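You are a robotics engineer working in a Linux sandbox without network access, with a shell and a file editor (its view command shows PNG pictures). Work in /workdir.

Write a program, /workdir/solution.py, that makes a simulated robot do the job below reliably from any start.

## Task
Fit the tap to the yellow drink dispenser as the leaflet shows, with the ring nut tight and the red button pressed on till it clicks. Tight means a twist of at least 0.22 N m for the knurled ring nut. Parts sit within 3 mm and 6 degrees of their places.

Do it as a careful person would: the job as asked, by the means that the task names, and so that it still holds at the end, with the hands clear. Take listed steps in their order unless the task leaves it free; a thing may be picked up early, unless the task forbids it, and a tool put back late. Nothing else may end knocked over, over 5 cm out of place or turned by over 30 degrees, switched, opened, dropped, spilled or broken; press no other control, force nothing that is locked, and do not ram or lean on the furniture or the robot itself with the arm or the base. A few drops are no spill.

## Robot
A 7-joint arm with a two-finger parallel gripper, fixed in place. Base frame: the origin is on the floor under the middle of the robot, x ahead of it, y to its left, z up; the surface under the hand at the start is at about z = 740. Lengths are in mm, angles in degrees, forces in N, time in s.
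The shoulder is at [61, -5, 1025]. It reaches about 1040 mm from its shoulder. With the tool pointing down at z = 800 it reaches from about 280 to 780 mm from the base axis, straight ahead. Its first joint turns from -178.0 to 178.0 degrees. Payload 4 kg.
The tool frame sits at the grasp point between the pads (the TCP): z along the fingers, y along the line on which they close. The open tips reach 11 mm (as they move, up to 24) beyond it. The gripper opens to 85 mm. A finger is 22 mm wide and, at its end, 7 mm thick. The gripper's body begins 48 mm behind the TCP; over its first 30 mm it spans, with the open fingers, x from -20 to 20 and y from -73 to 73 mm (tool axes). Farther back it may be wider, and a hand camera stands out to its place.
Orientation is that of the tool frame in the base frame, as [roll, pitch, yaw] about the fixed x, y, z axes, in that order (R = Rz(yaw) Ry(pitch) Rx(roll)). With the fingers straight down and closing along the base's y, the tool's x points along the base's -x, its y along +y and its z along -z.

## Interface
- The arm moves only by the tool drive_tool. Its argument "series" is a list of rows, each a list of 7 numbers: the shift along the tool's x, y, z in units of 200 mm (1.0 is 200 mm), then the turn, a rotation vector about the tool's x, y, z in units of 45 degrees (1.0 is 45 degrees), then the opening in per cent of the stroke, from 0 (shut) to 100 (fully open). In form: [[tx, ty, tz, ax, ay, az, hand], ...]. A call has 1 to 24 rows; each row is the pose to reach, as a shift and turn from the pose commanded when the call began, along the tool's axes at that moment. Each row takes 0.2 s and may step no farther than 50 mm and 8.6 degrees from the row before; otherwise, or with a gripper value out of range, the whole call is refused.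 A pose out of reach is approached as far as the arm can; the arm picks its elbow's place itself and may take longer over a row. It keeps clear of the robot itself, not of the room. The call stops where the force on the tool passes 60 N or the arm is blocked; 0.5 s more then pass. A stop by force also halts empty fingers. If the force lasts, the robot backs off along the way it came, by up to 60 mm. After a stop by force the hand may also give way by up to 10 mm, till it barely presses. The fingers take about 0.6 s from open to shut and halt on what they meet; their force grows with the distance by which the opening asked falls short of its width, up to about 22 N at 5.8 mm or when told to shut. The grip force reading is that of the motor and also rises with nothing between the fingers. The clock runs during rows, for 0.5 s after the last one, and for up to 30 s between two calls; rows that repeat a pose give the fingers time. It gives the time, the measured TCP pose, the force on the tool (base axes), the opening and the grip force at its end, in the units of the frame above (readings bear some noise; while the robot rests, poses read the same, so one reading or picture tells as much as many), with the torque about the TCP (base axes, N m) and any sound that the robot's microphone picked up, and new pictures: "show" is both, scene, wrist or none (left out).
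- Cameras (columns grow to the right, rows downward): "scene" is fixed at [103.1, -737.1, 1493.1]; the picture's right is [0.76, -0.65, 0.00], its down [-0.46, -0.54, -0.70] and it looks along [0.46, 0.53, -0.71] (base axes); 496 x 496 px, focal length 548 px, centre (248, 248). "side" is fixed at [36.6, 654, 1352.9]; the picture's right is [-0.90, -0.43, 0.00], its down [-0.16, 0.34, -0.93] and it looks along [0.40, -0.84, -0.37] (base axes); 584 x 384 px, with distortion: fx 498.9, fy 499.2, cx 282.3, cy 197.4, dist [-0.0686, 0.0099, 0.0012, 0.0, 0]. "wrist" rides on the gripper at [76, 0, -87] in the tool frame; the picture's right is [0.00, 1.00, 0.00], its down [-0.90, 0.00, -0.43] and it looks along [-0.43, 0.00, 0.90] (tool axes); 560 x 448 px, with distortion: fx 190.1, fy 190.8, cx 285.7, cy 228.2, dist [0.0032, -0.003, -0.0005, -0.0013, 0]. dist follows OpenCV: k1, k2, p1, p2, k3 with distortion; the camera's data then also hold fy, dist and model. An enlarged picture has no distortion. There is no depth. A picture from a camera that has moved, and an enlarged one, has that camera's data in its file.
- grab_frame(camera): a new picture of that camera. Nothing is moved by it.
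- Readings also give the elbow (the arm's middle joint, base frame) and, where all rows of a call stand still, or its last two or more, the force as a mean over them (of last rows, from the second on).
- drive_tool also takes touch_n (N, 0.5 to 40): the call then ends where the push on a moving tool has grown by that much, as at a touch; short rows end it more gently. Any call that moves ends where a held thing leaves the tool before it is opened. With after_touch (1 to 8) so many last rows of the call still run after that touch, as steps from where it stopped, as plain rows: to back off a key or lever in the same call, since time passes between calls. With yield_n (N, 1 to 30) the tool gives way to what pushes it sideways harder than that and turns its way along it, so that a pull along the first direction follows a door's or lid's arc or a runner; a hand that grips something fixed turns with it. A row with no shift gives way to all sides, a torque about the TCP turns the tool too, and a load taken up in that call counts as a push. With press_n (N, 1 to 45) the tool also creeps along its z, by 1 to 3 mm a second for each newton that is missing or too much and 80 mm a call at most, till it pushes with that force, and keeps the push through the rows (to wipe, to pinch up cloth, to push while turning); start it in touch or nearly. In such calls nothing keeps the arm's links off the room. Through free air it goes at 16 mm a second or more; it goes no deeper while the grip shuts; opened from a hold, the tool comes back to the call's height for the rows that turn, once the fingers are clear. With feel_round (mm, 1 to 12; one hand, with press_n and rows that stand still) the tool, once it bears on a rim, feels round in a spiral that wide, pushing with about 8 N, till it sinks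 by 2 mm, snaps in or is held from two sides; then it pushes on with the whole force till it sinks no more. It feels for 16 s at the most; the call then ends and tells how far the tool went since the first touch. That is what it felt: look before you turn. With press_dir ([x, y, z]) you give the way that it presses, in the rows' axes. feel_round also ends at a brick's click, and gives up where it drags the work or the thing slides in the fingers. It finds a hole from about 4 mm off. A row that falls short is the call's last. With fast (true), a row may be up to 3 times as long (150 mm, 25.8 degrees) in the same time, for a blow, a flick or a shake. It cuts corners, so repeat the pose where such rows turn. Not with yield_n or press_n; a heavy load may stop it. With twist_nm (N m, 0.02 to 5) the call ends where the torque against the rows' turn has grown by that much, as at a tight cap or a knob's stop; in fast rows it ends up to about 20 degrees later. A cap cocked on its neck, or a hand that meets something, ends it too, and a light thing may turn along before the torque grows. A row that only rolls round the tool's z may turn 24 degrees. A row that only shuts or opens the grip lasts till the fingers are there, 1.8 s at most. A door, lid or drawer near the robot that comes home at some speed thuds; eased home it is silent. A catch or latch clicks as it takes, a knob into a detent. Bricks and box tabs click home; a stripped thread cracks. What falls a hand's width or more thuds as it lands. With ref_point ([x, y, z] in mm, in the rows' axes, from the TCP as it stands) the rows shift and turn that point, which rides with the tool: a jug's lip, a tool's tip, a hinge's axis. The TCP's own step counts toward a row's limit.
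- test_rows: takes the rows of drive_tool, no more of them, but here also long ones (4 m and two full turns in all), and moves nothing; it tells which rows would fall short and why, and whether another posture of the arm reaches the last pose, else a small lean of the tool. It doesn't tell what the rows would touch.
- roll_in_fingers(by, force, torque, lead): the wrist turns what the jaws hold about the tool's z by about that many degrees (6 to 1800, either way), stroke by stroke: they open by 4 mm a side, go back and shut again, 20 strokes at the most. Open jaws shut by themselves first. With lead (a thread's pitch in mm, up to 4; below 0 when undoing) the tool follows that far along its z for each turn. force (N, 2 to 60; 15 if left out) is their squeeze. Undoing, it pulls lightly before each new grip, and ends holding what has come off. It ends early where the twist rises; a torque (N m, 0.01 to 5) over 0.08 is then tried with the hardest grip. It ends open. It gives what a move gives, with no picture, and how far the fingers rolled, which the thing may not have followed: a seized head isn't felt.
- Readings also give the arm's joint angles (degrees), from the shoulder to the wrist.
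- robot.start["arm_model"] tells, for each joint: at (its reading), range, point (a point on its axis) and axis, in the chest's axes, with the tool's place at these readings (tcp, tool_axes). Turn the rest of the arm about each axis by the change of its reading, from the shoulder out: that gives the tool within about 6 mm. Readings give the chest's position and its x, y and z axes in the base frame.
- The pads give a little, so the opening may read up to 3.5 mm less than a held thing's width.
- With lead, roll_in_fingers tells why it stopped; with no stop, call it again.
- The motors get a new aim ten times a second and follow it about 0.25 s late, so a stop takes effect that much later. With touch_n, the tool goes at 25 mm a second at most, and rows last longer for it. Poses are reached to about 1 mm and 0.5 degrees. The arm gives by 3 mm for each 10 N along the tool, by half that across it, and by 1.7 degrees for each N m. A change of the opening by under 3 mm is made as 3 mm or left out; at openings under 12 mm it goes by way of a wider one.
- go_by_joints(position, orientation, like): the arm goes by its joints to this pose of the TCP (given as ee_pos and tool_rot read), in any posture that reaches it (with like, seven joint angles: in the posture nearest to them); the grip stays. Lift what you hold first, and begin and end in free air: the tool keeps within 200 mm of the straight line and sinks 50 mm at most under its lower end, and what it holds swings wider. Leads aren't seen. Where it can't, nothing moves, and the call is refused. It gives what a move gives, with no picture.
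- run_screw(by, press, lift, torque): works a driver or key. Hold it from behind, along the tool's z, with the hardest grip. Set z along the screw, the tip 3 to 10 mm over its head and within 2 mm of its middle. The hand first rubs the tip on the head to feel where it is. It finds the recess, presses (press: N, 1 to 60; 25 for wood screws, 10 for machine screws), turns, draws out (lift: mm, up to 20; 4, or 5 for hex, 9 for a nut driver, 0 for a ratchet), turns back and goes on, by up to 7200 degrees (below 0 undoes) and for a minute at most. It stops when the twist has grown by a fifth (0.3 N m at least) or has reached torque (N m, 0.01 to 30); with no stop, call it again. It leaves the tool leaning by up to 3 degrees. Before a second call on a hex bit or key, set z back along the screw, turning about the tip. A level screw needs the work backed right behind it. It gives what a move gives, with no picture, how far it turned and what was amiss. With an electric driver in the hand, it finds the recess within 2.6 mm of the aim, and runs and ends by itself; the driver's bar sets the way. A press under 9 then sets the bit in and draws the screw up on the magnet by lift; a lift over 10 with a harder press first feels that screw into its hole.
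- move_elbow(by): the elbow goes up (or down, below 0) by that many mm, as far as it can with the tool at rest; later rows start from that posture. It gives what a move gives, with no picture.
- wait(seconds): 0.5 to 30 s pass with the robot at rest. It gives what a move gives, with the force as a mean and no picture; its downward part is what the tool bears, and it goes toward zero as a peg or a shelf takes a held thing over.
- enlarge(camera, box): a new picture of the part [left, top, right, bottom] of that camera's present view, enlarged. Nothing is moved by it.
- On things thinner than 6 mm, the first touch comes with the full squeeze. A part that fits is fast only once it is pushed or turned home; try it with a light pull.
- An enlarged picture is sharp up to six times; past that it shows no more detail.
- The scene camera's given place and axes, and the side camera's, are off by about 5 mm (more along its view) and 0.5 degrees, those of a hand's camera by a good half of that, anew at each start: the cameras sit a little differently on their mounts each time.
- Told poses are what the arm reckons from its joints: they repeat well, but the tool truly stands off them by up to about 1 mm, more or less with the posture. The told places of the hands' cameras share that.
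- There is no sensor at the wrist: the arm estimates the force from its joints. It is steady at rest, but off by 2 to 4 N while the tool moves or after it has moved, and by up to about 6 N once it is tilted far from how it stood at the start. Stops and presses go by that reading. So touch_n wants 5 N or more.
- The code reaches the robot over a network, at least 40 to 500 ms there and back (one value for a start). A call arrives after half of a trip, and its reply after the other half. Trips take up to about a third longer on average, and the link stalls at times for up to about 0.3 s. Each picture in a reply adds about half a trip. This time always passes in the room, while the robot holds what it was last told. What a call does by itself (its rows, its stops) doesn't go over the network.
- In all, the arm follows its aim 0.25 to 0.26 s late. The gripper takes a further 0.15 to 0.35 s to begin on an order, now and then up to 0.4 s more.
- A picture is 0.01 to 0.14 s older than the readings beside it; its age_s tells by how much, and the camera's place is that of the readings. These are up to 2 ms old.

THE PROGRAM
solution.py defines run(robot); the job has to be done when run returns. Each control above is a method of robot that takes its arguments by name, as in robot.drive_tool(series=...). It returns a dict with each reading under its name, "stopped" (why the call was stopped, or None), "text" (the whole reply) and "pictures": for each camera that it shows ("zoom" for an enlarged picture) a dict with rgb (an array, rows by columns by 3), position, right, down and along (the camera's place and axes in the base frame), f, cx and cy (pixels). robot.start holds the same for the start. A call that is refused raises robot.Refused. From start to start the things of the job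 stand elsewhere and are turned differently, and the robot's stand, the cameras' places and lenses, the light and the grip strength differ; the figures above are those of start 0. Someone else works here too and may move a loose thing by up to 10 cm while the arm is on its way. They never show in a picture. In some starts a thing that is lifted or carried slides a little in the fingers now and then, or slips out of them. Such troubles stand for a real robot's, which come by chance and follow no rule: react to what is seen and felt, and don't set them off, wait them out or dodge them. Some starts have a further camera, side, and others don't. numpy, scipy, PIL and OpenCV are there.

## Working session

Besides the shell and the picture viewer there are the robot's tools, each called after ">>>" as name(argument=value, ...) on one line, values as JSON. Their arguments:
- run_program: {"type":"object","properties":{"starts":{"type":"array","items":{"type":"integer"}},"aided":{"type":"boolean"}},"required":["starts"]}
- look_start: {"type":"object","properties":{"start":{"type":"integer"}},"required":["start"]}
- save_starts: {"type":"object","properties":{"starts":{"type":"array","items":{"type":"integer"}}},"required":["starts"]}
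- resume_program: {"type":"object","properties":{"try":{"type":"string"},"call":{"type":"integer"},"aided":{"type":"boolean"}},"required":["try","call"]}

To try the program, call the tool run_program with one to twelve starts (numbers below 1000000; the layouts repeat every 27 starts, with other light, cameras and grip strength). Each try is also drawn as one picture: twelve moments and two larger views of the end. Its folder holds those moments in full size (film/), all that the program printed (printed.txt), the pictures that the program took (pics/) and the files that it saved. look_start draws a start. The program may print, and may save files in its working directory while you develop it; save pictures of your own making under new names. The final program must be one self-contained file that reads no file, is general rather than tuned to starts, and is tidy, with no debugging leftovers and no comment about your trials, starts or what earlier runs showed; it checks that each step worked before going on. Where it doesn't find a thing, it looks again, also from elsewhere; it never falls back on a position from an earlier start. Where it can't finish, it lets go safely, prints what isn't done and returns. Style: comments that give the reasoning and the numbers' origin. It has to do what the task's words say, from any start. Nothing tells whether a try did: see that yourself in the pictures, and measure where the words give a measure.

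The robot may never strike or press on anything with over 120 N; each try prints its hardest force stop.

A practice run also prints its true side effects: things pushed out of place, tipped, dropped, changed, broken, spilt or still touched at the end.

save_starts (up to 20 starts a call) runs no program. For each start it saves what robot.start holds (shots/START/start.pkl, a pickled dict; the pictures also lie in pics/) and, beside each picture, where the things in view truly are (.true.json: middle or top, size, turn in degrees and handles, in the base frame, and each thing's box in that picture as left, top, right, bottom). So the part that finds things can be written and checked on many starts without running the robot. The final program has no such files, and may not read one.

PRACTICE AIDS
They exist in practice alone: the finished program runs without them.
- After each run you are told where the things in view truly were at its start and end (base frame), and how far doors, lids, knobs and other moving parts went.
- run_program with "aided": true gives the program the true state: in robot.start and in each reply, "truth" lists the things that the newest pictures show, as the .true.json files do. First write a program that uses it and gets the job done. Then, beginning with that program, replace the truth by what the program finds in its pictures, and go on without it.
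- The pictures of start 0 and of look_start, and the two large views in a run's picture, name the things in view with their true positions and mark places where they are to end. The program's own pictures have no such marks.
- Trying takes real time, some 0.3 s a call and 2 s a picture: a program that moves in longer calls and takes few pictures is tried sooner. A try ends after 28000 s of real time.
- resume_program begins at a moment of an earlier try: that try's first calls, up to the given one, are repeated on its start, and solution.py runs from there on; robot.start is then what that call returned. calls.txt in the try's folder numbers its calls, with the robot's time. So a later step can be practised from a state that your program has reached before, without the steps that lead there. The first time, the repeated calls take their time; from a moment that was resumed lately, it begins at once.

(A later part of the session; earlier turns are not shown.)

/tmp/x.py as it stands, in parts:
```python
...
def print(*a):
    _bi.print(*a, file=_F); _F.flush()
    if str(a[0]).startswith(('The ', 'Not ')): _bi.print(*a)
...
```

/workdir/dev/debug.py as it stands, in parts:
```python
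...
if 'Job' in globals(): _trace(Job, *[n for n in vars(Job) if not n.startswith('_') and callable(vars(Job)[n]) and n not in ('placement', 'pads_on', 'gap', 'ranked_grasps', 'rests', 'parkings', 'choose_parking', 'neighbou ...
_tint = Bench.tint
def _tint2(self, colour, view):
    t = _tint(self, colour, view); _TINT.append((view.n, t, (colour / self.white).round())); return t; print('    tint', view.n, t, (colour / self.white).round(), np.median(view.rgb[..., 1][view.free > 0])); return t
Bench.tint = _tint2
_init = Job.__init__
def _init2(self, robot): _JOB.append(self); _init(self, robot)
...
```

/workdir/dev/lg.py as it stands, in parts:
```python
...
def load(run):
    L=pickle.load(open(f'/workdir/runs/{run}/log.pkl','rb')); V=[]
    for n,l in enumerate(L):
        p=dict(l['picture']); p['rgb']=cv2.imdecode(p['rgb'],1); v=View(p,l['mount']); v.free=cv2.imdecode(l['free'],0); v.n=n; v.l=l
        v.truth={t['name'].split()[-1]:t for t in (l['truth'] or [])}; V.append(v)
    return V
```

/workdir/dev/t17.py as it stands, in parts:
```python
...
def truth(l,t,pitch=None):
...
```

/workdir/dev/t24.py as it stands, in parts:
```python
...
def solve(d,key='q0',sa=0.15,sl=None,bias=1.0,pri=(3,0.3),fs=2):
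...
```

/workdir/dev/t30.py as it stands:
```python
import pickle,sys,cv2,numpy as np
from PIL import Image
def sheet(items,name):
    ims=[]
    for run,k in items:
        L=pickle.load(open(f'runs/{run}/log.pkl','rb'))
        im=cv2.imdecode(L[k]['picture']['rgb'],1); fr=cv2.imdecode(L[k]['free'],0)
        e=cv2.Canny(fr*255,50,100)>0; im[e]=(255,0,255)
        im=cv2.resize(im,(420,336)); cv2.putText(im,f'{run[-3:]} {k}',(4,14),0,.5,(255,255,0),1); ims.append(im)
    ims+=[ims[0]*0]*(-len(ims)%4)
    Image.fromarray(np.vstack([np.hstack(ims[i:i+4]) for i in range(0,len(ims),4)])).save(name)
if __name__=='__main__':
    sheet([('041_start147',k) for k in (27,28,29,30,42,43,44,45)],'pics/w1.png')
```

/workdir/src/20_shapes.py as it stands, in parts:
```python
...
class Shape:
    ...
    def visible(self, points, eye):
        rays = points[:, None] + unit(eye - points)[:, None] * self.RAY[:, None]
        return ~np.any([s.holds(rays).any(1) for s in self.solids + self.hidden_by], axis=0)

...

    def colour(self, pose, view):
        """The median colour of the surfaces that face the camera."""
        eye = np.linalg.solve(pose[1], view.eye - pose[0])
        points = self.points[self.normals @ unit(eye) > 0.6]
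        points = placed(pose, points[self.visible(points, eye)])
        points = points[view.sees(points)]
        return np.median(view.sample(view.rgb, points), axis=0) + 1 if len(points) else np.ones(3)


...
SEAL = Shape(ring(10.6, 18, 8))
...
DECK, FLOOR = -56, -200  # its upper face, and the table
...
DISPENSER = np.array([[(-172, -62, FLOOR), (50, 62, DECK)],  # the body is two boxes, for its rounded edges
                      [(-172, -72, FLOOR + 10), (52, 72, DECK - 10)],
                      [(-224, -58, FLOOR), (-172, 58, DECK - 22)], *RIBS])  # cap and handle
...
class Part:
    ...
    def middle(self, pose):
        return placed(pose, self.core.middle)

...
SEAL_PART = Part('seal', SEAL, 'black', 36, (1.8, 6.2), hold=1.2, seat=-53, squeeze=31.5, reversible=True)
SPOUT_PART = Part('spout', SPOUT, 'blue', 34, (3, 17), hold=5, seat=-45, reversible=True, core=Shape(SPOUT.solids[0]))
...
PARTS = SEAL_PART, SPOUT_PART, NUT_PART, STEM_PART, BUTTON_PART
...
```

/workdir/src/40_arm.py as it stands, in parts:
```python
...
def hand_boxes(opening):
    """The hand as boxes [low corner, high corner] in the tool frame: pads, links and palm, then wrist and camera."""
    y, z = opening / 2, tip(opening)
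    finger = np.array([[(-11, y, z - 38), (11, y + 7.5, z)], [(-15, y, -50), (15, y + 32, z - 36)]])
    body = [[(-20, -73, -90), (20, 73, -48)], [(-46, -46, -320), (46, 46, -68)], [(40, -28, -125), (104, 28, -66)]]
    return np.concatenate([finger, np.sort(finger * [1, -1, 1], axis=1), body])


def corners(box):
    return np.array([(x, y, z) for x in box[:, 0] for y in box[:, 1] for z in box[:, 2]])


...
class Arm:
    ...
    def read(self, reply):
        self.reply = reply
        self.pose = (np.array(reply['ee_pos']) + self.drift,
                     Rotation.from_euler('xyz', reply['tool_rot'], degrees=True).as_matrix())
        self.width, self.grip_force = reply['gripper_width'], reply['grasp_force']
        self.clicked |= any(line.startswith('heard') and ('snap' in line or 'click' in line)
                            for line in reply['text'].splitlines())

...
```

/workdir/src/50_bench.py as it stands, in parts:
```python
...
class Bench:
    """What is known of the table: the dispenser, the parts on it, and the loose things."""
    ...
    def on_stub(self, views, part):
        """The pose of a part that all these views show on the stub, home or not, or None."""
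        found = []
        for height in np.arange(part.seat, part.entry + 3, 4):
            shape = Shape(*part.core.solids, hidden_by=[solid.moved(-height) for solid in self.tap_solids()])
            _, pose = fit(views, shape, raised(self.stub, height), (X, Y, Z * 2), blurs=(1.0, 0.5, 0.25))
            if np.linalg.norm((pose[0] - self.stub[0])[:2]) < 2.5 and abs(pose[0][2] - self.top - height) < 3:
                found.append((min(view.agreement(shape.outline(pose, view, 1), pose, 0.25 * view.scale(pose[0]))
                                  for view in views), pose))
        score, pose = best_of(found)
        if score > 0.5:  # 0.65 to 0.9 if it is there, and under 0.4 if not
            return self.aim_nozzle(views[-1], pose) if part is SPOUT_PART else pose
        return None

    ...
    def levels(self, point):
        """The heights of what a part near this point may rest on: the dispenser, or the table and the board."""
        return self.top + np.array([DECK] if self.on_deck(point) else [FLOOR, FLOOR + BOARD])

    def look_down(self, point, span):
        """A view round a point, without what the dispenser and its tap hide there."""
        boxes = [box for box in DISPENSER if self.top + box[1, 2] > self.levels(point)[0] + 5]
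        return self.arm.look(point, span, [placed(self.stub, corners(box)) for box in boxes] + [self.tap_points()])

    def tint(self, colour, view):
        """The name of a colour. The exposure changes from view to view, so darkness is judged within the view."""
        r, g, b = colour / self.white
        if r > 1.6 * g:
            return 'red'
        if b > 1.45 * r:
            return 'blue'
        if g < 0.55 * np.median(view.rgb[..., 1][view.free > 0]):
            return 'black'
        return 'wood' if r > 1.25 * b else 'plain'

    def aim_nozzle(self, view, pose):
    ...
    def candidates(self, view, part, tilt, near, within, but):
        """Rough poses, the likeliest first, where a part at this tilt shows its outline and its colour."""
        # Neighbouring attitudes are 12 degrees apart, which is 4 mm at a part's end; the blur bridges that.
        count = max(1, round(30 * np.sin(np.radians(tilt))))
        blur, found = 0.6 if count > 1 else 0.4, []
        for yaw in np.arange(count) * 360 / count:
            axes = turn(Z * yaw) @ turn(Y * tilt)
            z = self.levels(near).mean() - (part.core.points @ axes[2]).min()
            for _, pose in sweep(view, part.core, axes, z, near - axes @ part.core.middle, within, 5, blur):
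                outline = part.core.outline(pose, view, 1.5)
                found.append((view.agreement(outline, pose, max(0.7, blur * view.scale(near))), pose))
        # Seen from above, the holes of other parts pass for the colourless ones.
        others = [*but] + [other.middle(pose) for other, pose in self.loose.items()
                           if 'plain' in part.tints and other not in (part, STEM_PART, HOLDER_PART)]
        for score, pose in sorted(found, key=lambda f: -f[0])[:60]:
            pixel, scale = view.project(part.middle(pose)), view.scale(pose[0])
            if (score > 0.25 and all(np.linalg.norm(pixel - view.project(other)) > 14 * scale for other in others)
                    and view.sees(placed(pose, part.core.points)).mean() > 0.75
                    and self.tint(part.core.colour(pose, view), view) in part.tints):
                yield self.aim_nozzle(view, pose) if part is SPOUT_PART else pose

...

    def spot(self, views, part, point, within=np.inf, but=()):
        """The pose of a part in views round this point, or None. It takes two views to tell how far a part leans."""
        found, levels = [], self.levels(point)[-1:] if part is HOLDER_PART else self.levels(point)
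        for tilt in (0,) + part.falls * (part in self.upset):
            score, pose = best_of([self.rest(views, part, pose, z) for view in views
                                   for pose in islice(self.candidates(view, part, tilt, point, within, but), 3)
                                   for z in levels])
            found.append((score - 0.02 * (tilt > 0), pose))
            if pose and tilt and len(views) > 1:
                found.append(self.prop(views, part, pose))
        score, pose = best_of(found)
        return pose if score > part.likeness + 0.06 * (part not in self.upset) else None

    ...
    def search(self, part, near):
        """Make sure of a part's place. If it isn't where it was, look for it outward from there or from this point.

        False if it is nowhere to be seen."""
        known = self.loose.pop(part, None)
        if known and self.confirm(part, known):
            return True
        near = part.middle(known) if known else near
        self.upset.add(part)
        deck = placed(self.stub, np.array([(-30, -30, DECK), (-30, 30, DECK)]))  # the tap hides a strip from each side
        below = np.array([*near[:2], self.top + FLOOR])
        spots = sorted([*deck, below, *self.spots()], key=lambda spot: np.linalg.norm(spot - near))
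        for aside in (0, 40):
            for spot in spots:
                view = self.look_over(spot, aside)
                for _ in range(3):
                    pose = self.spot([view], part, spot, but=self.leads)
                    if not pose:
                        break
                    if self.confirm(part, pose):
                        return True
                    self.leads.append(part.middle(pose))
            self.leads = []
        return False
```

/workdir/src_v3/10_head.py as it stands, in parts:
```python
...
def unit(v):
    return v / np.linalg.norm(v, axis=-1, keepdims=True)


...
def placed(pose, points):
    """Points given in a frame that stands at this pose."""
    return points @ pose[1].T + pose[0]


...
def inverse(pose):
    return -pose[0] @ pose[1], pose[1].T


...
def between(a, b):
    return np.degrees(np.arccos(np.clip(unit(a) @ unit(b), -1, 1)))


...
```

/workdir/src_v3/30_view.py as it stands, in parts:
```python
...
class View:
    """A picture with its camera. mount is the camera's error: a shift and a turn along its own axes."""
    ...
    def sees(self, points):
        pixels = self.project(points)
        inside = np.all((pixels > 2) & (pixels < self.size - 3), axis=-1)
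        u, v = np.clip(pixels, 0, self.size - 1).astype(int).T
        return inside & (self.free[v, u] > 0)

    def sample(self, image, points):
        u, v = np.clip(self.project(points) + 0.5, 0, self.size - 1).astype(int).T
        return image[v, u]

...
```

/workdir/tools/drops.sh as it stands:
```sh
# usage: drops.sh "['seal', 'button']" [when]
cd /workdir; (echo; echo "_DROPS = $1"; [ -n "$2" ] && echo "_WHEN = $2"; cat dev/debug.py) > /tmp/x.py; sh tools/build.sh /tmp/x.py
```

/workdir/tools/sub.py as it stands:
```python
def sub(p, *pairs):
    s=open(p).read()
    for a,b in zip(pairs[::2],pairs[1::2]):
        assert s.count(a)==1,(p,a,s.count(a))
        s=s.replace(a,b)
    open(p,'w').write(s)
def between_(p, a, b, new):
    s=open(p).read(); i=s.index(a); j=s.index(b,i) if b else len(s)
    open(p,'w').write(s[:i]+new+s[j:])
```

```bash
cd /workdir && python - <<'EOF'
import pickle,numpy as np
np.set_printoptions(suppress=True,precision=2,linewidth=200)
rows=pickle.load(open('/tmp/tint.pkl','rb'))
R=[r for r in rows if r[0]=='seal' and r[3]<95]; A=np.array([r[3:] for r in R])
for k,p in enumerate((50,65,80,90)): print('  p',p,np.percentile(A[:,0]/A[:,1+k],(0,1,5,50,90,95,99,100)))
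for i in np.argsort(A[:,0]/A[:,1])[-30:]: print(R[i][1:3],A[i],(A[i,0]/A[i,1:5]))
EOF
```

```text
  p 50 [0.17 0.27 0.33 0.45 0.5  0.54 0.81 0.84]
  p 65 [0.15 0.24 0.3  0.42 0.46 0.48 0.61 0.64]
  p 80 [0.14 0.22 0.27 0.4  0.44 0.45 0.47 0.56]
  p 90 [0.13 0.2  0.24 0.38 0.42 0.42 0.45 0.51]
('041_start147', 138) [ 44.    87.   105.   123.   131.     0.98 744.  ] [0.51 0.42 0.36 0.34]
('041_start147', 60) [ 43.    85.   102.   120.   127.     0.96 744.  ] [0.51 0.42 0.36 0.34]
('041_start147', 178) [ 42.    83.   100.   118.   125.     0.99 744.  ] [0.51 0.42 0.36 0.34]
('035_start116', 12) [ 54.   106.   119.   124.   129.     0.97 752.  ] [0.51 0.45 0.44 0.42]
('041_start147', 100) [ 46.    90.   108.   127.   136.     0.97 744.  ] [0.51 0.43 0.36 0.34]
('035_start112', 13) [ 61.   119.   128.   134.   140.     0.97 752.  ] [0.51 0.48 0.46 0.44]
('041_start143', 13) [ 47.  91. 102. 107. 111.   1. 752.] [0.52 0.46 0.44 0.42]
('034_start89', 12) [ 45.  87. 100. 105. 109.   1. 752.] [0.52 0.45 0.43 0.41]
('034_start109', 12) [ 65. 125. 132. 140. 148.   1. 752.] [0.52 0.49 0.46 0.44]
('041_start147', 57) [ 45.    86.   117.   126.   133.     0.98 744.  ] [0.52 0.38 0.36 0.34]
('041_start147', 132) [ 51.    97.   129.   139.   148.     0.99 744.  ] [0.53 0.4  0.37 0.34]
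('041_start147', 94) [ 48.    91.   123.   133.   141.     0.99 744.  ] [0.53 0.39 0.36 0.34]
('041_start147', 172) [ 52.    97.   129.   138.   146.     0.97 744.  ] [0.54 0.4  0.38 0.36]
('041_start147', 32) [ 46.5   85.   118.   127.   134.     0.97 744.  ] [0.55 0.39 0.37 0.35]
('041_start147', 173) [ 47.    73.    87.   103.   111.     0.97 744.  ] [0.64 0.54 0.46 0.42]
('034_start93', 12) [ 49.    76.   108.   115.   120.     1.01 752.  ] [0.64 0.45 0.43 0.41]
('041_start147', 28) [ 49.    76.    91.   107.   115.     0.96 744.  ] [0.64 0.54 0.46 0.43]
('041_start147', 133) [ 53.    81.    98.   115.   123.     0.96 744.  ] [0.65 0.54 0.46 0.43]
('041_start147', 95) [ 55.    84.   102.   118.   127.     0.97 744.  ] [0.65 0.54 0.47 0.43]
('041_start147', 13) [ 56.    85.   118.   127.   132.     1.03 752.  ] [0.66 0.47 0.44 0.42]
('041_start147', 26) [ 55.    76.   116.   128.   133.     0.97 744.  ] [0.72 0.47 0.43 0.41]
('041_start147', 22) [ 89.   118.   139.   158.   173.     1.03 744.  ] [0.75 0.64 0.56 0.51]
('041_start147', 97) [ 55.5   69.   109.   129.   136.     0.97 744.  ] [0.8  0.51 0.43 0.41]
('041_start147', 30) [ 58.    72.   113.   135.   142.     0.96 744.  ] [0.81 0.51 0.43 0.41]
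('041_start147', 134) [ 53.5   66.    88.   121.   128.     0.96 744.  ] [0.81 0.61 0.44 0.42]
('041_start147', 29) [ 56.    69.    92.   126.   133.     0.96 744.  ] [0.81 0.61 0.44 0.42]
('041_start147', 96) [ 52.    64.    85.   117.   124.     0.97 744.  ] [0.81 0.61 0.44 0.42]
('041_start147', 174) [ 58.    71.    93.   129.   137.     0.98 744.  ] [0.82 0.62 0.45 0.42]
('041_start147', 135) [ 57.    68.   110.   131.   138.     0.97 744.  ] [0.84 0.52 0.44 0.41]
('041_start147', 175) [ 54.5   65.   105.   126.   132.     0.96 744.  ] [0.84 0.52 0.43 0.41]
```

```bash
cd /workdir && grep -n "spot\|confirm\|search" runs/041_start147/trace.txt | head -60; python dev/t30.py
```

```text
30:    spot [11] ring nut 0.32@0[ 177 -290  747]
31:    spot [11] valve stem 0.28@0[ 200 -290  768]
33:    spot [12] valve stem 0.32@0[ 294 -257  768]
36:    spot [13] ring nut 0.80@0[ 208 -538  755]
37:    spot [13] holder 0.48@0[ 207 -538  756]
38:    spot [13] valve stem 0.35@0[  23 -455  768]
40:    spot [14] spout 0.92@0[ 163 -617  758]
41:    spot [14] button 0.88@0[ 284 -641  760]
42:    spot [14] seal 0.94@0[ 213 -540  752]
43:    spot [14] holder 0.55@0[ 229 -693  756]
44:    spot [14] valve stem 0.89@0[ 230 -694  760]
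49:  > search seal  #36
50:  > confirm seal  #36
53:    spot [15, 16] seal 0.95@0[ 213 -540  752]
54:  < confirm True [ 212.8  -539.69  748.4 ] axis [0. 0. 1.]
55:  < search True [ 212.8  -539.69  748.4 ] axis [0. 0. 1.]
63:    spot [17] spout 0.86@0[ 163 -617  758]
64:    spot [17] button 0.89@0[ 284 -641  760]
138:  > search seal  #69
141:    spot [25] seal 0.27@90[ 216 -253  902] 0.26@20[ 214 -437  894] 0.23@40[ 222 -442  898]
144:    spot [26] seal 0.15@90[ 191 -359  766]
146:    spot [27] seal 0.88@0[ 289 -307  744] 0.78@20[ 291 -306  750] 0.69@40[ 290 -306  754]
147:  > confirm seal  #78
151:  < confirm False
152:    spot [27] seal 0.23@40[ 274 -198  762]
154:    spot [31] seal 0.28@40[355 -83 762]
157:    spot [32] seal 0.16@90[ 236 -293  758]
163:    spot [36] seal 0.65@40[ 162 -617  762] 0.64@0[ 159 -620  752] 0.63@20[ 159 -620  750]
164:  > confirm seal  #98
168:    spot [37, 38, 39] seal 0.56@20[ 162 -617  758] 0.55@0[ 160 -619  752] 0.53@23[ 161 -618  760]
169:  < confirm True [ 160.5  -618.11  754.04] axis [0.29 0.18 0.94]
170:  < search True [ 160.5  -618.11  754.04] axis [0.29 0.18 0.94]
178:    spot [40] spout 0.87@0[ 214 -659  758]
179:    spot [40] ring nut 0.60@0[ 147 -731  747]
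180:    spot [40] valve stem 0.55@0[ 228 -701  760]
187:  > search seal  #109
190:    spot [42] seal 0.62@0[ 216 -662  744] 0.58@20[ 214 -662  750] 0.56@40[ 209 -663  762]
191:  > confirm seal  #112
195:    spot [43, 44, 45] seal 0.68@12[ 215 -661  763] 0.53@0[ 215 -659  744] 0.52@20[ 214 -662  750]
196:  < confirm True [ 214.45 -662.    759.05] axis [0.05 0.2  0.98]
197:  < search True [ 214.45 -662.    759.05] axis [0.05 0.2  0.98]
206:    spot [46] spout 0.82@0[ 215 -661  758]
207:    spot [46] button 0.90@0[ 284 -641  760]
208:    spot [46] valve stem 0.63@0[ 229 -700  760]
217:  > search seal  #124
220:    spot [48] seal 0.59@40[ 212 -664  754]
221:  > confirm seal  #127
225:    spot [49, 50, 51] seal 0.70@11[ 215 -661  762] 0.54@0[ 215 -659  744] 0.51@20[ 214 -662  750]
226:  < confirm True [ 214.82 -661.81  757.64] axis [0.07 0.17 0.98]
227:  < search True [ 214.82 -661.81  757.64] axis [0.07 0.17 0.98]
235:    spot [52] spout 0.89@0[ 215 -661  758]
236:    spot [52] holder 0.41@0[ 229 -694  756]
237:    spot [52] valve stem 0.66@0[ 229 -693  768]
246:  > search seal  #138
250:    spot [56] seal 0.23@90[  48 -498  758]
252:    spot [57] seal 0.25@90[ 198 -332  766]
255:    spot [59] seal 0.26@90[ 216 -256  902]
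260:    spot [61] seal 0.23@90[-134 -648  766]
265:    spot [63] seal 0.34@90[-110 -571  758]
269:    spot [65] seal 0.24@40[343 -89 762] 0.22@90[ 338 -297  766]
```

View /workdir/pics/w1.png

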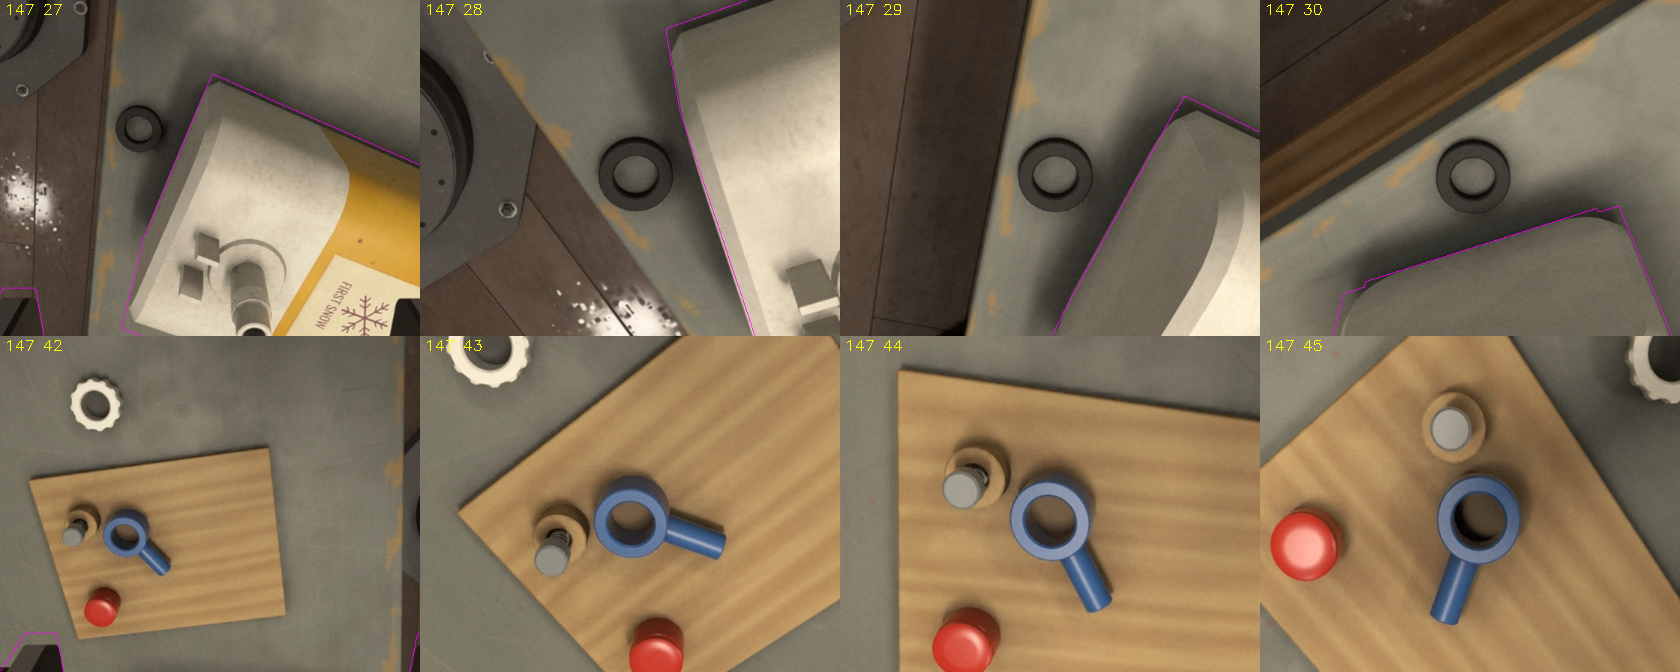

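```bash
cd /workdir && rm -rf src_v4 && cp -r src src_v4 && python - <<'EOF'
exec(open('tools/sub.py').read())
sub('src/50_bench.py',
'''        boxes = [box for box in DISPENSER if self.top + box[1, 2] > self.levels(point)[0] + 5]
''','''        floor = self.levels(point)[0] - self.top
        # The foot of its walls isn't left out, since a part may stand in front of that.
        boxes = [np.maximum(box, (-np.inf, -np.inf, FLOOR + 40)) for box in DISPENSER if box[1, 2] > floor + 5]
''',
'''    def tint(self, colour, view):
        """The name of a colour. The exposure changes from view to view, so darkness is judged within the view."""
        r, g, b = colour / self.white
        if r > 1.6 * g:
            return 'red'
        if b > 1.45 * r:
            return 'blue'
        if g < 0.55 * np.median(view.rgb[..., 1][view.free > 0]):
            return 'black'
        return 'wood' if r > 1.25 * b else 'plain'
''','''    def tint(self, view, part, pose):
        """The name of the colour that a view shows on a part at this pose."""
        r, g, b = part.core.colour(pose, view) / self.white
        if r > 1.6 * g:
            return 'red'
        if b > 1.45 * r:
            return 'blue'
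        # The exposure changes from view to view, so darkness is judged against the view's brighter part.
        if g < 0.53 * np.percentile(view.rgb[..., 1][view.free > 0], 80):
            return 'black'
        return 'wood' if r > 1.25 * b else 'plain'
''',
'''self.tint(part.core.colour(pose, view), view) in part.tints''','''self.tint(view, part, pose) in part.tints''',
'''        score, pose = best_of(found)
        return pose if score > part.likeness + 0.06''','''        # While it was fitted, the outline may have slid onto a ring of another colour.
        score, pose = best_of([(score, pose) for score, pose in found
                               if pose and np.mean([self.tint(v, part, pose) in part.tints for v in views]) >= 0.5])
        return pose if score > part.likeness + 0.06''')
sub('dev/debug.py','''_tint = Bench.tint
def _tint2(self, colour, view):
    t = _tint(self, colour, view); _TINT.append((view.n, t, (colour / self.white).round())); return t; print('    tint', view.n, t, (colour / self.white).round(), np.median(view.rgb[..., 1][view.free > 0])); return t
Bench.tint = _tint2
''','')
EOF
cat > dev/t34.py <<'EOF'
exec(open('/workdir/dev/lg.py').read())
class FA: pass
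def bench_for(v):
    b=Bench(FA()); b.stub,b.top,b.white=v.l['bench']; return b
_b=best_of; LAST=[0]
def best_of(f): LAST[0]=f; return _b(f)
def show(b,views,part,point,within):
    r=b.spot(views,part,np.array(point,float),within)
    print([v.n for v in views],part.name,r and part.middle(r),['%.2f@%.0f %s %s'%(s,between(p[1][:,2],Z),part.middle(p).round(),[b.tint(v,part,p) for v in views]) for s,p in sorted(LAST[0],key=lambda f:-f[0]) if p][:3])
if __name__=='__main__':
    V=load('041_start147'); b=bench_for(V[30]); b.upset.add(SEAL_PART)
    show(b,V[28:31],SEAL_PART,(289,-307,744),25)
    show(b,V[36:37],SEAL_PART,V[36].l['point'],np.inf)
    show(b,V[37:40],SEAL_PART,(162,-617,762),25)
    show(b,V[42:43],SEAL_PART,V[42].l['point'],np.inf)
    show(b,V[43:46],SEAL_PART,(216,-662,744),25)
    show(b,V[49:52],SEAL_PART,(212,-664,754),25)
EOF
python dev/t34.py
```

```text
[28, 29, 30] seal [ 289.12 -307.26  744.4 ] ["0.90@0 [ 289. -307.  744.] ['black', 'black', 'black']", "0.85@0 [ 289. -307.  744.] ['black', 'black', 'black']", "0.74@14 [ 289. -307.  744.] ['black', 'black', 'black']"]
[36] seal [ 159.33 -620.29  752.4 ] ["0.63@0 [ 159. -620.  752.] ['black']", "0.63@20 [ 159. -620.  750.] ['black']"]
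[37, 38, 39] seal [ 160.15 -618.73  752.4 ] ["0.56@0 [ 160. -619.  752.] ['black', 'black', 'black']", "0.48@24 [ 162. -618.  748.] ['black', 'black', 'black']", "0.47@23 [ 161. -618.  751.] ['black', 'black', 'black']"]
[42] seal [ 216.45 -661.97  744.4 ] ["0.63@0 [ 216. -662.  744.] ['black']", "0.56@40 [ 213. -663.  754.] ['black']"]
[43, 44, 45] seal None ["0.51@18 [ 214. -662.  749.] ['black', 'black', 'blue']"]
[49, 50, 51] seal None ["0.52@20 [ 214. -662.  750.] ['black', 'black', 'blue']", "0.51@21 [ 215. -662.  745.] ['black', 'black', 'blue']"]
```

```bash
cd /workdir && cat > dev/t35.py <<'EOF'
exec(open('/workdir/dev/t34.py').read().split("if __name__")[0])
V=load('041_start147'); b=bench_for(V[30])
def cols(shape,pose,view):
    eye = np.linalg.solve(pose[1], view.eye - pose[0])
    points = shape.points[shape.normals @ unit(eye) > 0.6]
    points = placed(pose, points[shape.visible(points, eye)])
    points = points[view.sees(points)]
    return (view.sample(view.rgb, points)+1)/b.white
for ks,c in (((28,29,30),(289.12,-307.26,744.4)),((36,37,38,39),(160.15,-618.73,752.4)),((42,43,44,45),(216.45,-661.97,744.4))):
    for k in ks:
        C=cols(SEAL,(np.array(c)-Z*4,np.eye(3)),V[k]); r,g,bb=C.T
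        print(k,np.median(C,0),'blue frac',np.mean(bb>1.45*r).round(2),np.mean(bb>1.3*r).round(2),'ratio pct',np.percentile(bb/r,(25,50,75,90)),'p80',np.percentile(V[k].rgb[...,1][V[k].free>0],80))
EOF
python dev/t35.py
```

```text
28 [49.14 49.   51.24] blue frac 0.0 0.0 ratio pct [1.   1.03 1.05 1.06] p80 107.0
29 [57.49 57.   59.39] blue frac 0.0 0.0 ratio pct [1.   1.04 1.05 1.07] p80 126.0
30 [59.34 58.   61.72] blue frac 0.0 0.0 ratio pct [1.01 1.04 1.05 1.07] p80 135.0
36 [70.47 73.   79.19] blue frac 0.53 0.56 ratio pct [0.74 1.59 1.86 1.98] p80 129.0
37 [67.22 69.5  78.02] blue frac 0.37 0.55 ratio pct [1.03 1.35 1.74 1.94] p80 158.0
38 [63.52 63.5  65.21] blue frac 0.3 0.4 ratio pct [0.74 1.15 1.53 1.64] p80 141.0
39 [77.89 71.   73.95] blue frac 0.44 0.45 ratio pct [0.72 1.09 1.65 1.82] p80 149.0
42 [51.   54.   64.05] blue frac 0.51 0.64 ratio pct [1.13 1.47 1.88 1.99] p80 128.0
43 [59.34 65.   74.53] blue frac 0.43 0.5 ratio pct [1.09 1.3  1.94 2.1 ] p80 143.0
44 [68.62 72.5  93.16] blue frac 0.51 0.54 ratio pct [1.01 1.47 1.63 1.93] p80 144.0
45 [ 75.11  88.   110.63] blue frac 0.6 0.62 ratio pct [0.75 1.6  1.78 2.11] p80 140.0
```

```bash
cd /workdir && python - <<'EOF'
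exec(open('tools/sub.py').read())
sub('src/20_shapes.py',
'''    def colour(self, pose, view):
        """The median colour of the surfaces that face the camera."""''','''    def colours(self, pose, view):
        """The colours of points on the surfaces that face the camera."""''',
'''        return np.median(view.sample(view.rgb, points), axis=0) + 1 if len(points) else np.ones(3)
''','''        return view.sample(view.rgb, points) + 1 if len(points) else np.ones((1, 3))
''')
sub('src/50_bench.py',
'''        r, g, b = part.core.colour(pose, view) / self.white
        if r > 1.6 * g:
            return 'red'
        if b > 1.45 * r:
            return 'blue'
''','''        colours = part.core.colours(pose, view) / self.white
        r, g, b = np.median(colours, axis=0)
        if r > 1.6 * g:
            return 'red'
        if np.mean(colours[:, 2] > 1.45 * colours[:, 0]) > 0.2:  # blue and its shadow on wood would average to black
            return 'blue'
''')
EOF
grep -n "\.colour(" src/*.py; python dev/t34.py
```

```text
[28, 29, 30] seal [ 289.12 -307.26  744.4 ] ["0.90@0 [ 289. -307.  744.] ['black', 'black', 'black']", "0.85@0 [ 289. -307.  744.] ['black', 'black', 'black']", "0.74@14 [ 289. -307.  744.] ['black', 'black', 'black']"]
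[36] seal None []
[37, 38, 39] seal None []
[42] seal None []
[43, 44, 45] seal None []
[49, 50, 51] seal None []
```

```bash
cd /workdir && cat > dev/t36.py <<'EOF'
exec(open('/workdir/dev/t34.py').read().split("if __name__")[0])
import os,collections
C=collections.Counter(); bad=[]
for run in sorted(os.listdir('runs')):
    if run[:3] not in ('033','034','035'): continue
    V=load(run)
    for v in V:
        if not np.any(v.l['mount']): continue
        b=bench_for(v)
        for part in PARTS:
            t=v.truth.get(part.name.split()[-1])
            if not t: continue
            c=np.array(t['centre'],float); tilt=t.get('tilt',0)
            if tilt>3 or c[2]>800 or part is SPOUT_PART or np.linalg.norm(v.l['pose'][0]-c)<50: continue
            pose=(c-part.core.middle,np.eye(3))
            if v.sees(placed(pose,part.core.points)).mean()<0.8: continue
            n=b.tint(v,part,pose); C[part.name,n]+=1
            if n not in part.tints: bad.append((run,v.n,part.name,n))
print(C); print(bad)
EOF
python dev/t36.py
```

```text
Counter({('button', 'red'): 378, ('valve stem', 'plain'): 236, ('ring nut', 'plain'): 198, ('seal', 'black'): 191, ('button', 'blue'): 3, ('valve stem', 'black'): 3, ('ring nut', 'black'): 1, ('button', 'black'): 1, ('button', 'plain'): 1, ('button', 'wood'): 1})
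[('034_start91', 30, 'ring nut', 'black'), ('034_start93', 57, 'button', 'black'), ('035_start111', 66, 'button', 'blue'), ('035_start111', 67, 'button', 'blue'), ('035_start111', 68, 'button', 'blue'), ('035_start115', 73, 'button', 'plain'), ('035_start118', 21, 'button', 'wood')]
```

```bash
cd /workdir && python -c "
import sys; sys.path.insert(0,'dev')
from t30 import sheet
sheet([('034_start91',30),('035_start114',45),('041_start137',71),('041_start141',23),('041_start135',60),('041_start135',61),('041_start135',78),('041_start138',77)],'pics/w2.png')"
```

```text
(no output)
```

View /workdir/pics/w2.png

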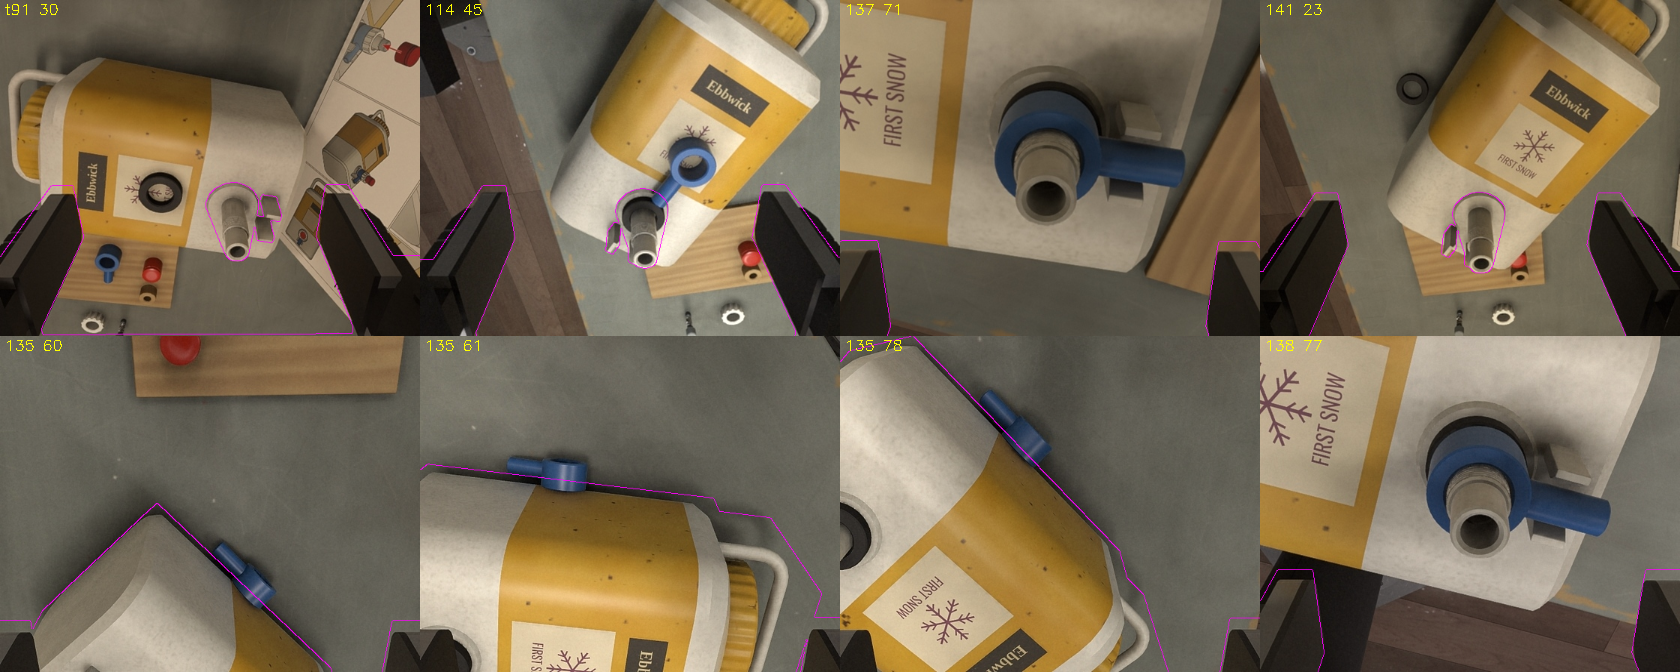

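```bash
cd /workdir && cat > dev/t37.py <<'EOF'
exec(open('/workdir/dev/t34.py').read().split("if __name__")[0])
def remask(b,v):
    p=dict(v.l['picture']); p['rgb']=cv2.imdecode(p['rgb'],1)
    class A:
        def look(s,point,span,blockers):
            w=View(p,v.l['mount'],[placed(v.l['pose'],corners(x)) for x in hand_boxes(v.l['width'])[:5]]+list(blockers)); w.n=v.n; return w
    b.arm=A(); return b.look_down(v.l['point'],0)
if __name__=='__main__':
    V=load('041_start135'); b=bench_for(V[60]); b.upset.add(SPOUT_PART); b.fitted[SEAL_PART]=-53
    print(V[60].truth['spout'], placed(inverse(b.stub),np.array(V[60].truth['spout']['centre'])), b.stub[0])
    W=[remask(b,V[k]) for k in (60,61,78)]
    for w,k in zip(W,(60,61,78)): show(b,[w],SPOUT_PART,V[k].l['point'],np.inf)
    show(b,W,SPOUT_PART,V[60].truth['spout']['centre'],25)
EOF
python dev/t37.py
```

```text
{'name': 'tap spout', 'centre': [511.0, -222.0, 754.0], 'size': [62.0, 34.0, 20.0], 'yaw': -44.0, 'tilt': 80, 'foot_top_z': [728.0, 780.0]} [ -37.76  -79.17 -186.53] [ 594.77 -195.98  940.53]
[60] spout None ["0.44@0 [ 502. -215.  759.] ['blue']", "0.44@20 [ 501. -210.  755.] ['blue']", "0.43@90 [ 529. -234.  766.] ['blue']"]
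[61] spout None ["0.51@20 [ 498. -210.  763.] ['blue']", "0.49@90 [ 498. -213.  758.] ['blue']", "0.45@0 [ 501. -210.  751.] ['blue']"]
[78] spout None ["0.47@90 [ 498. -213.  759.] ['blue']", "0.44@0 [ 500. -211.  751.] ['blue']", "0.41@20 [ 499. -212.  763.] ['blue']"]
[60, 61, 78] spout [ 499.6  -211.34  756.95] ["0.61@80 [ 500. -211.  757.] ['blue', 'blue', 'blue']", "0.45@90 [ 498. -213.  758.] ['blue', 'blue', 'blue']", "0.42@20 [ 501. -210.  755.] ['blue', 'blue', 'blue']"]
```

```bash
cd /workdir && python - <<'EOF'
exec(open('tools/sub.py').read())
sub('src/50_bench.py',
'''    def spot(self, views, part, point, within=np.inf, but=()):
        """The pose of a part in views round this point, or None. It takes two views to tell how far a part leans."""
''','''    def spot(self, views, part, point, within=np.inf, but=(), least=None):
        """The pose of a part in views round this point, or None. It takes two views to tell how far a part leans."""
''',
'''        return pose if score > part.likeness + 0.06 * (part not in self.upset) else None''',
'''        return pose if score > (least or part.likeness + 0.06 * (part not in self.upset)) else None''',
'''self.spot([view], part, spot, but=self.leads)''','''self.spot([view], part, spot, but=self.leads, least=0.42)  # a faint lead is worth a look''')
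EOF
awk 'length>120' src/*.py; for r in 138 141; do grep -n "DROP\|< confirm\|choose_drag\|choose_grasp\|Not fin" runs/041_start$r/trace.txt | tail -12; done; cat dev/t22.py | head -60
```

```text
456:  < choose_grasp [  84.52 -750.7   768.17] polar [-129.37    7.73   -6.34] pitch 10
479:  DROP WALL([-57, -103, -193] t180)
518:  < confirm False
527:  < confirm False
537:  < confirm True [ 247.64 -289.39  740.37] axis [0. 0. 1.]
539:  > choose_grasp ring nut #270
540:  < choose_grasp None
545:  > choose_drag ring nut #272
546:  < choose_drag None
547:  > choose_drag ring nut #272
548:  < choose_drag None
549:Not finished: the hand cannot get at the ring nut. Still to be fitted: ring nut, valve stem, button.
56:  < choose_grasp [ 394.85 -383.54  771.47] polar [-93.62   0.    -0.  ] pitch 0
67:  > choose_grasp seal #41
68:  < choose_grasp [ 394.81 -383.31  771.5 ] polar [-93.64   0.    -0.  ] pitch 0
91:  DROP WALL([-14, -96, -195] t0)
149:  < confirm True [ 407.52 -166.14  739.57] axis [0. 0. 1.]
151:  > choose_grasp seal #78
152:  < choose_grasp None
155:  > choose_drag seal #80
156:  < choose_drag None
157:  > choose_drag seal #80
158:  < choose_drag None
159:Not finished: the hand cannot get at the seal. Still to be fitted: seal, spout, ring nut, valve stem, button.
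exec(open('dev/lg.py').read())
import json
from multiprocessing import Pool
def case(seed):
    rng=np.random.default_rng(seed); st=rng.integers(0,14)
    class R: start=pickle.load(open(f'shots/{st}/start.pkl','rb'))
    T={}
    for f in glob.glob(f'shots/{st}/pics/*.true.json'):
        d=json.load(open(f)); d=d if isinstance(d,list) else d.get('things',d.get('truth'))
        T.update({t['name'].split()[-1]:t for t in d})
    j=Job(R); b=j.bench; I=np.eye(3); d=T['dispenser']; ax=turn(Z*d['yaw']); b.top=940; b.stub=(np.array([*d['centre'][:2],940.])+85*ax[:,0],ax)
    k=rng.integers(0,5); part=j.part=PARTS[k]; b.fitted={p:p.seat for p in PARTS[:k]}
    for i,p in enumerate(PARTS):
        t=T.get(p.name.split()[-1])
        if not t: continue
        axes=turn(Z*t['yaw']); pl=np.array([*t['centre'][:2],t['foot_top_z'][0]])-(14*axes[:,0] if p is SPOUT_PART else 0)
        if i>k: b.loose[p]=(pl,axes)
        else: j.vacated.append(pl)
    if not j.vacated: return None
    a=j.vacated[-1]; 
    for _ in range(50):
        at=a+(b.stub[0]-a)*rng.uniform(0,1)+rng.normal(0,40,3); tilt=rng.choice([90,90,180] if not part.reversible else [90,0])
        axes=turn(Z*rng.uniform(0,360))@turn(Y*tilt)@turn(Z*(rng.choice([90,-90,180]) if part is SPOUT_PART else 0))
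        loc=placed(inverse(b.stub),at); deck=-165<loc[0]<45 and abs(loc[1])<55
        pose=(at*[1,1,0],axes); pose=raised(pose,(884 if deck else 740)-part.foot(pose))
        P=j.neighbours(pose); from scipy.spatial import cKDTree
        if cKDTree(P).query(placed(pose,part.shape.points))[0].min()>3 and (deck or not(-230<loc[0]<60 and abs(loc[1])<80)): break
    story='%d L%d %s %s %s:'%(seed,st,part.name,tilt,loc[:2].round()); t=time.time()
    for n in range(8):
        g=j.choose_grasp(pose)
        if not g:
            e=j.choose_drag(pose)
            if not e: story+=' STUCK'; break
            pose=(pose[0]+e[1][0]-e[0][0],pose[1]); story+=' drag'; continue
        j.grasps.append(g); held=joined(inverse(g),pose)
        if j.placement(held): story+=' ok'; break
        goal=j.choose_parking(held)
        if not goal: story+=' NOPARK'; break
        pose=joined(goal,held); story+=' %d'%round(between(pose[1][:,2],Z))
        if part.reversible and pose[1][2,2]<-0.5: pose=part.turned_over(pose)
    else: story+=' LOOP'
    return story+' (%.0f s)'%(time.time()-t)
if __name__=='__main__':
    with Pool(2) as P:
        for s in P.imap(case,range(int(sys.argv[1]),int(sys.argv[2]))): print(s,flush=True)
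```

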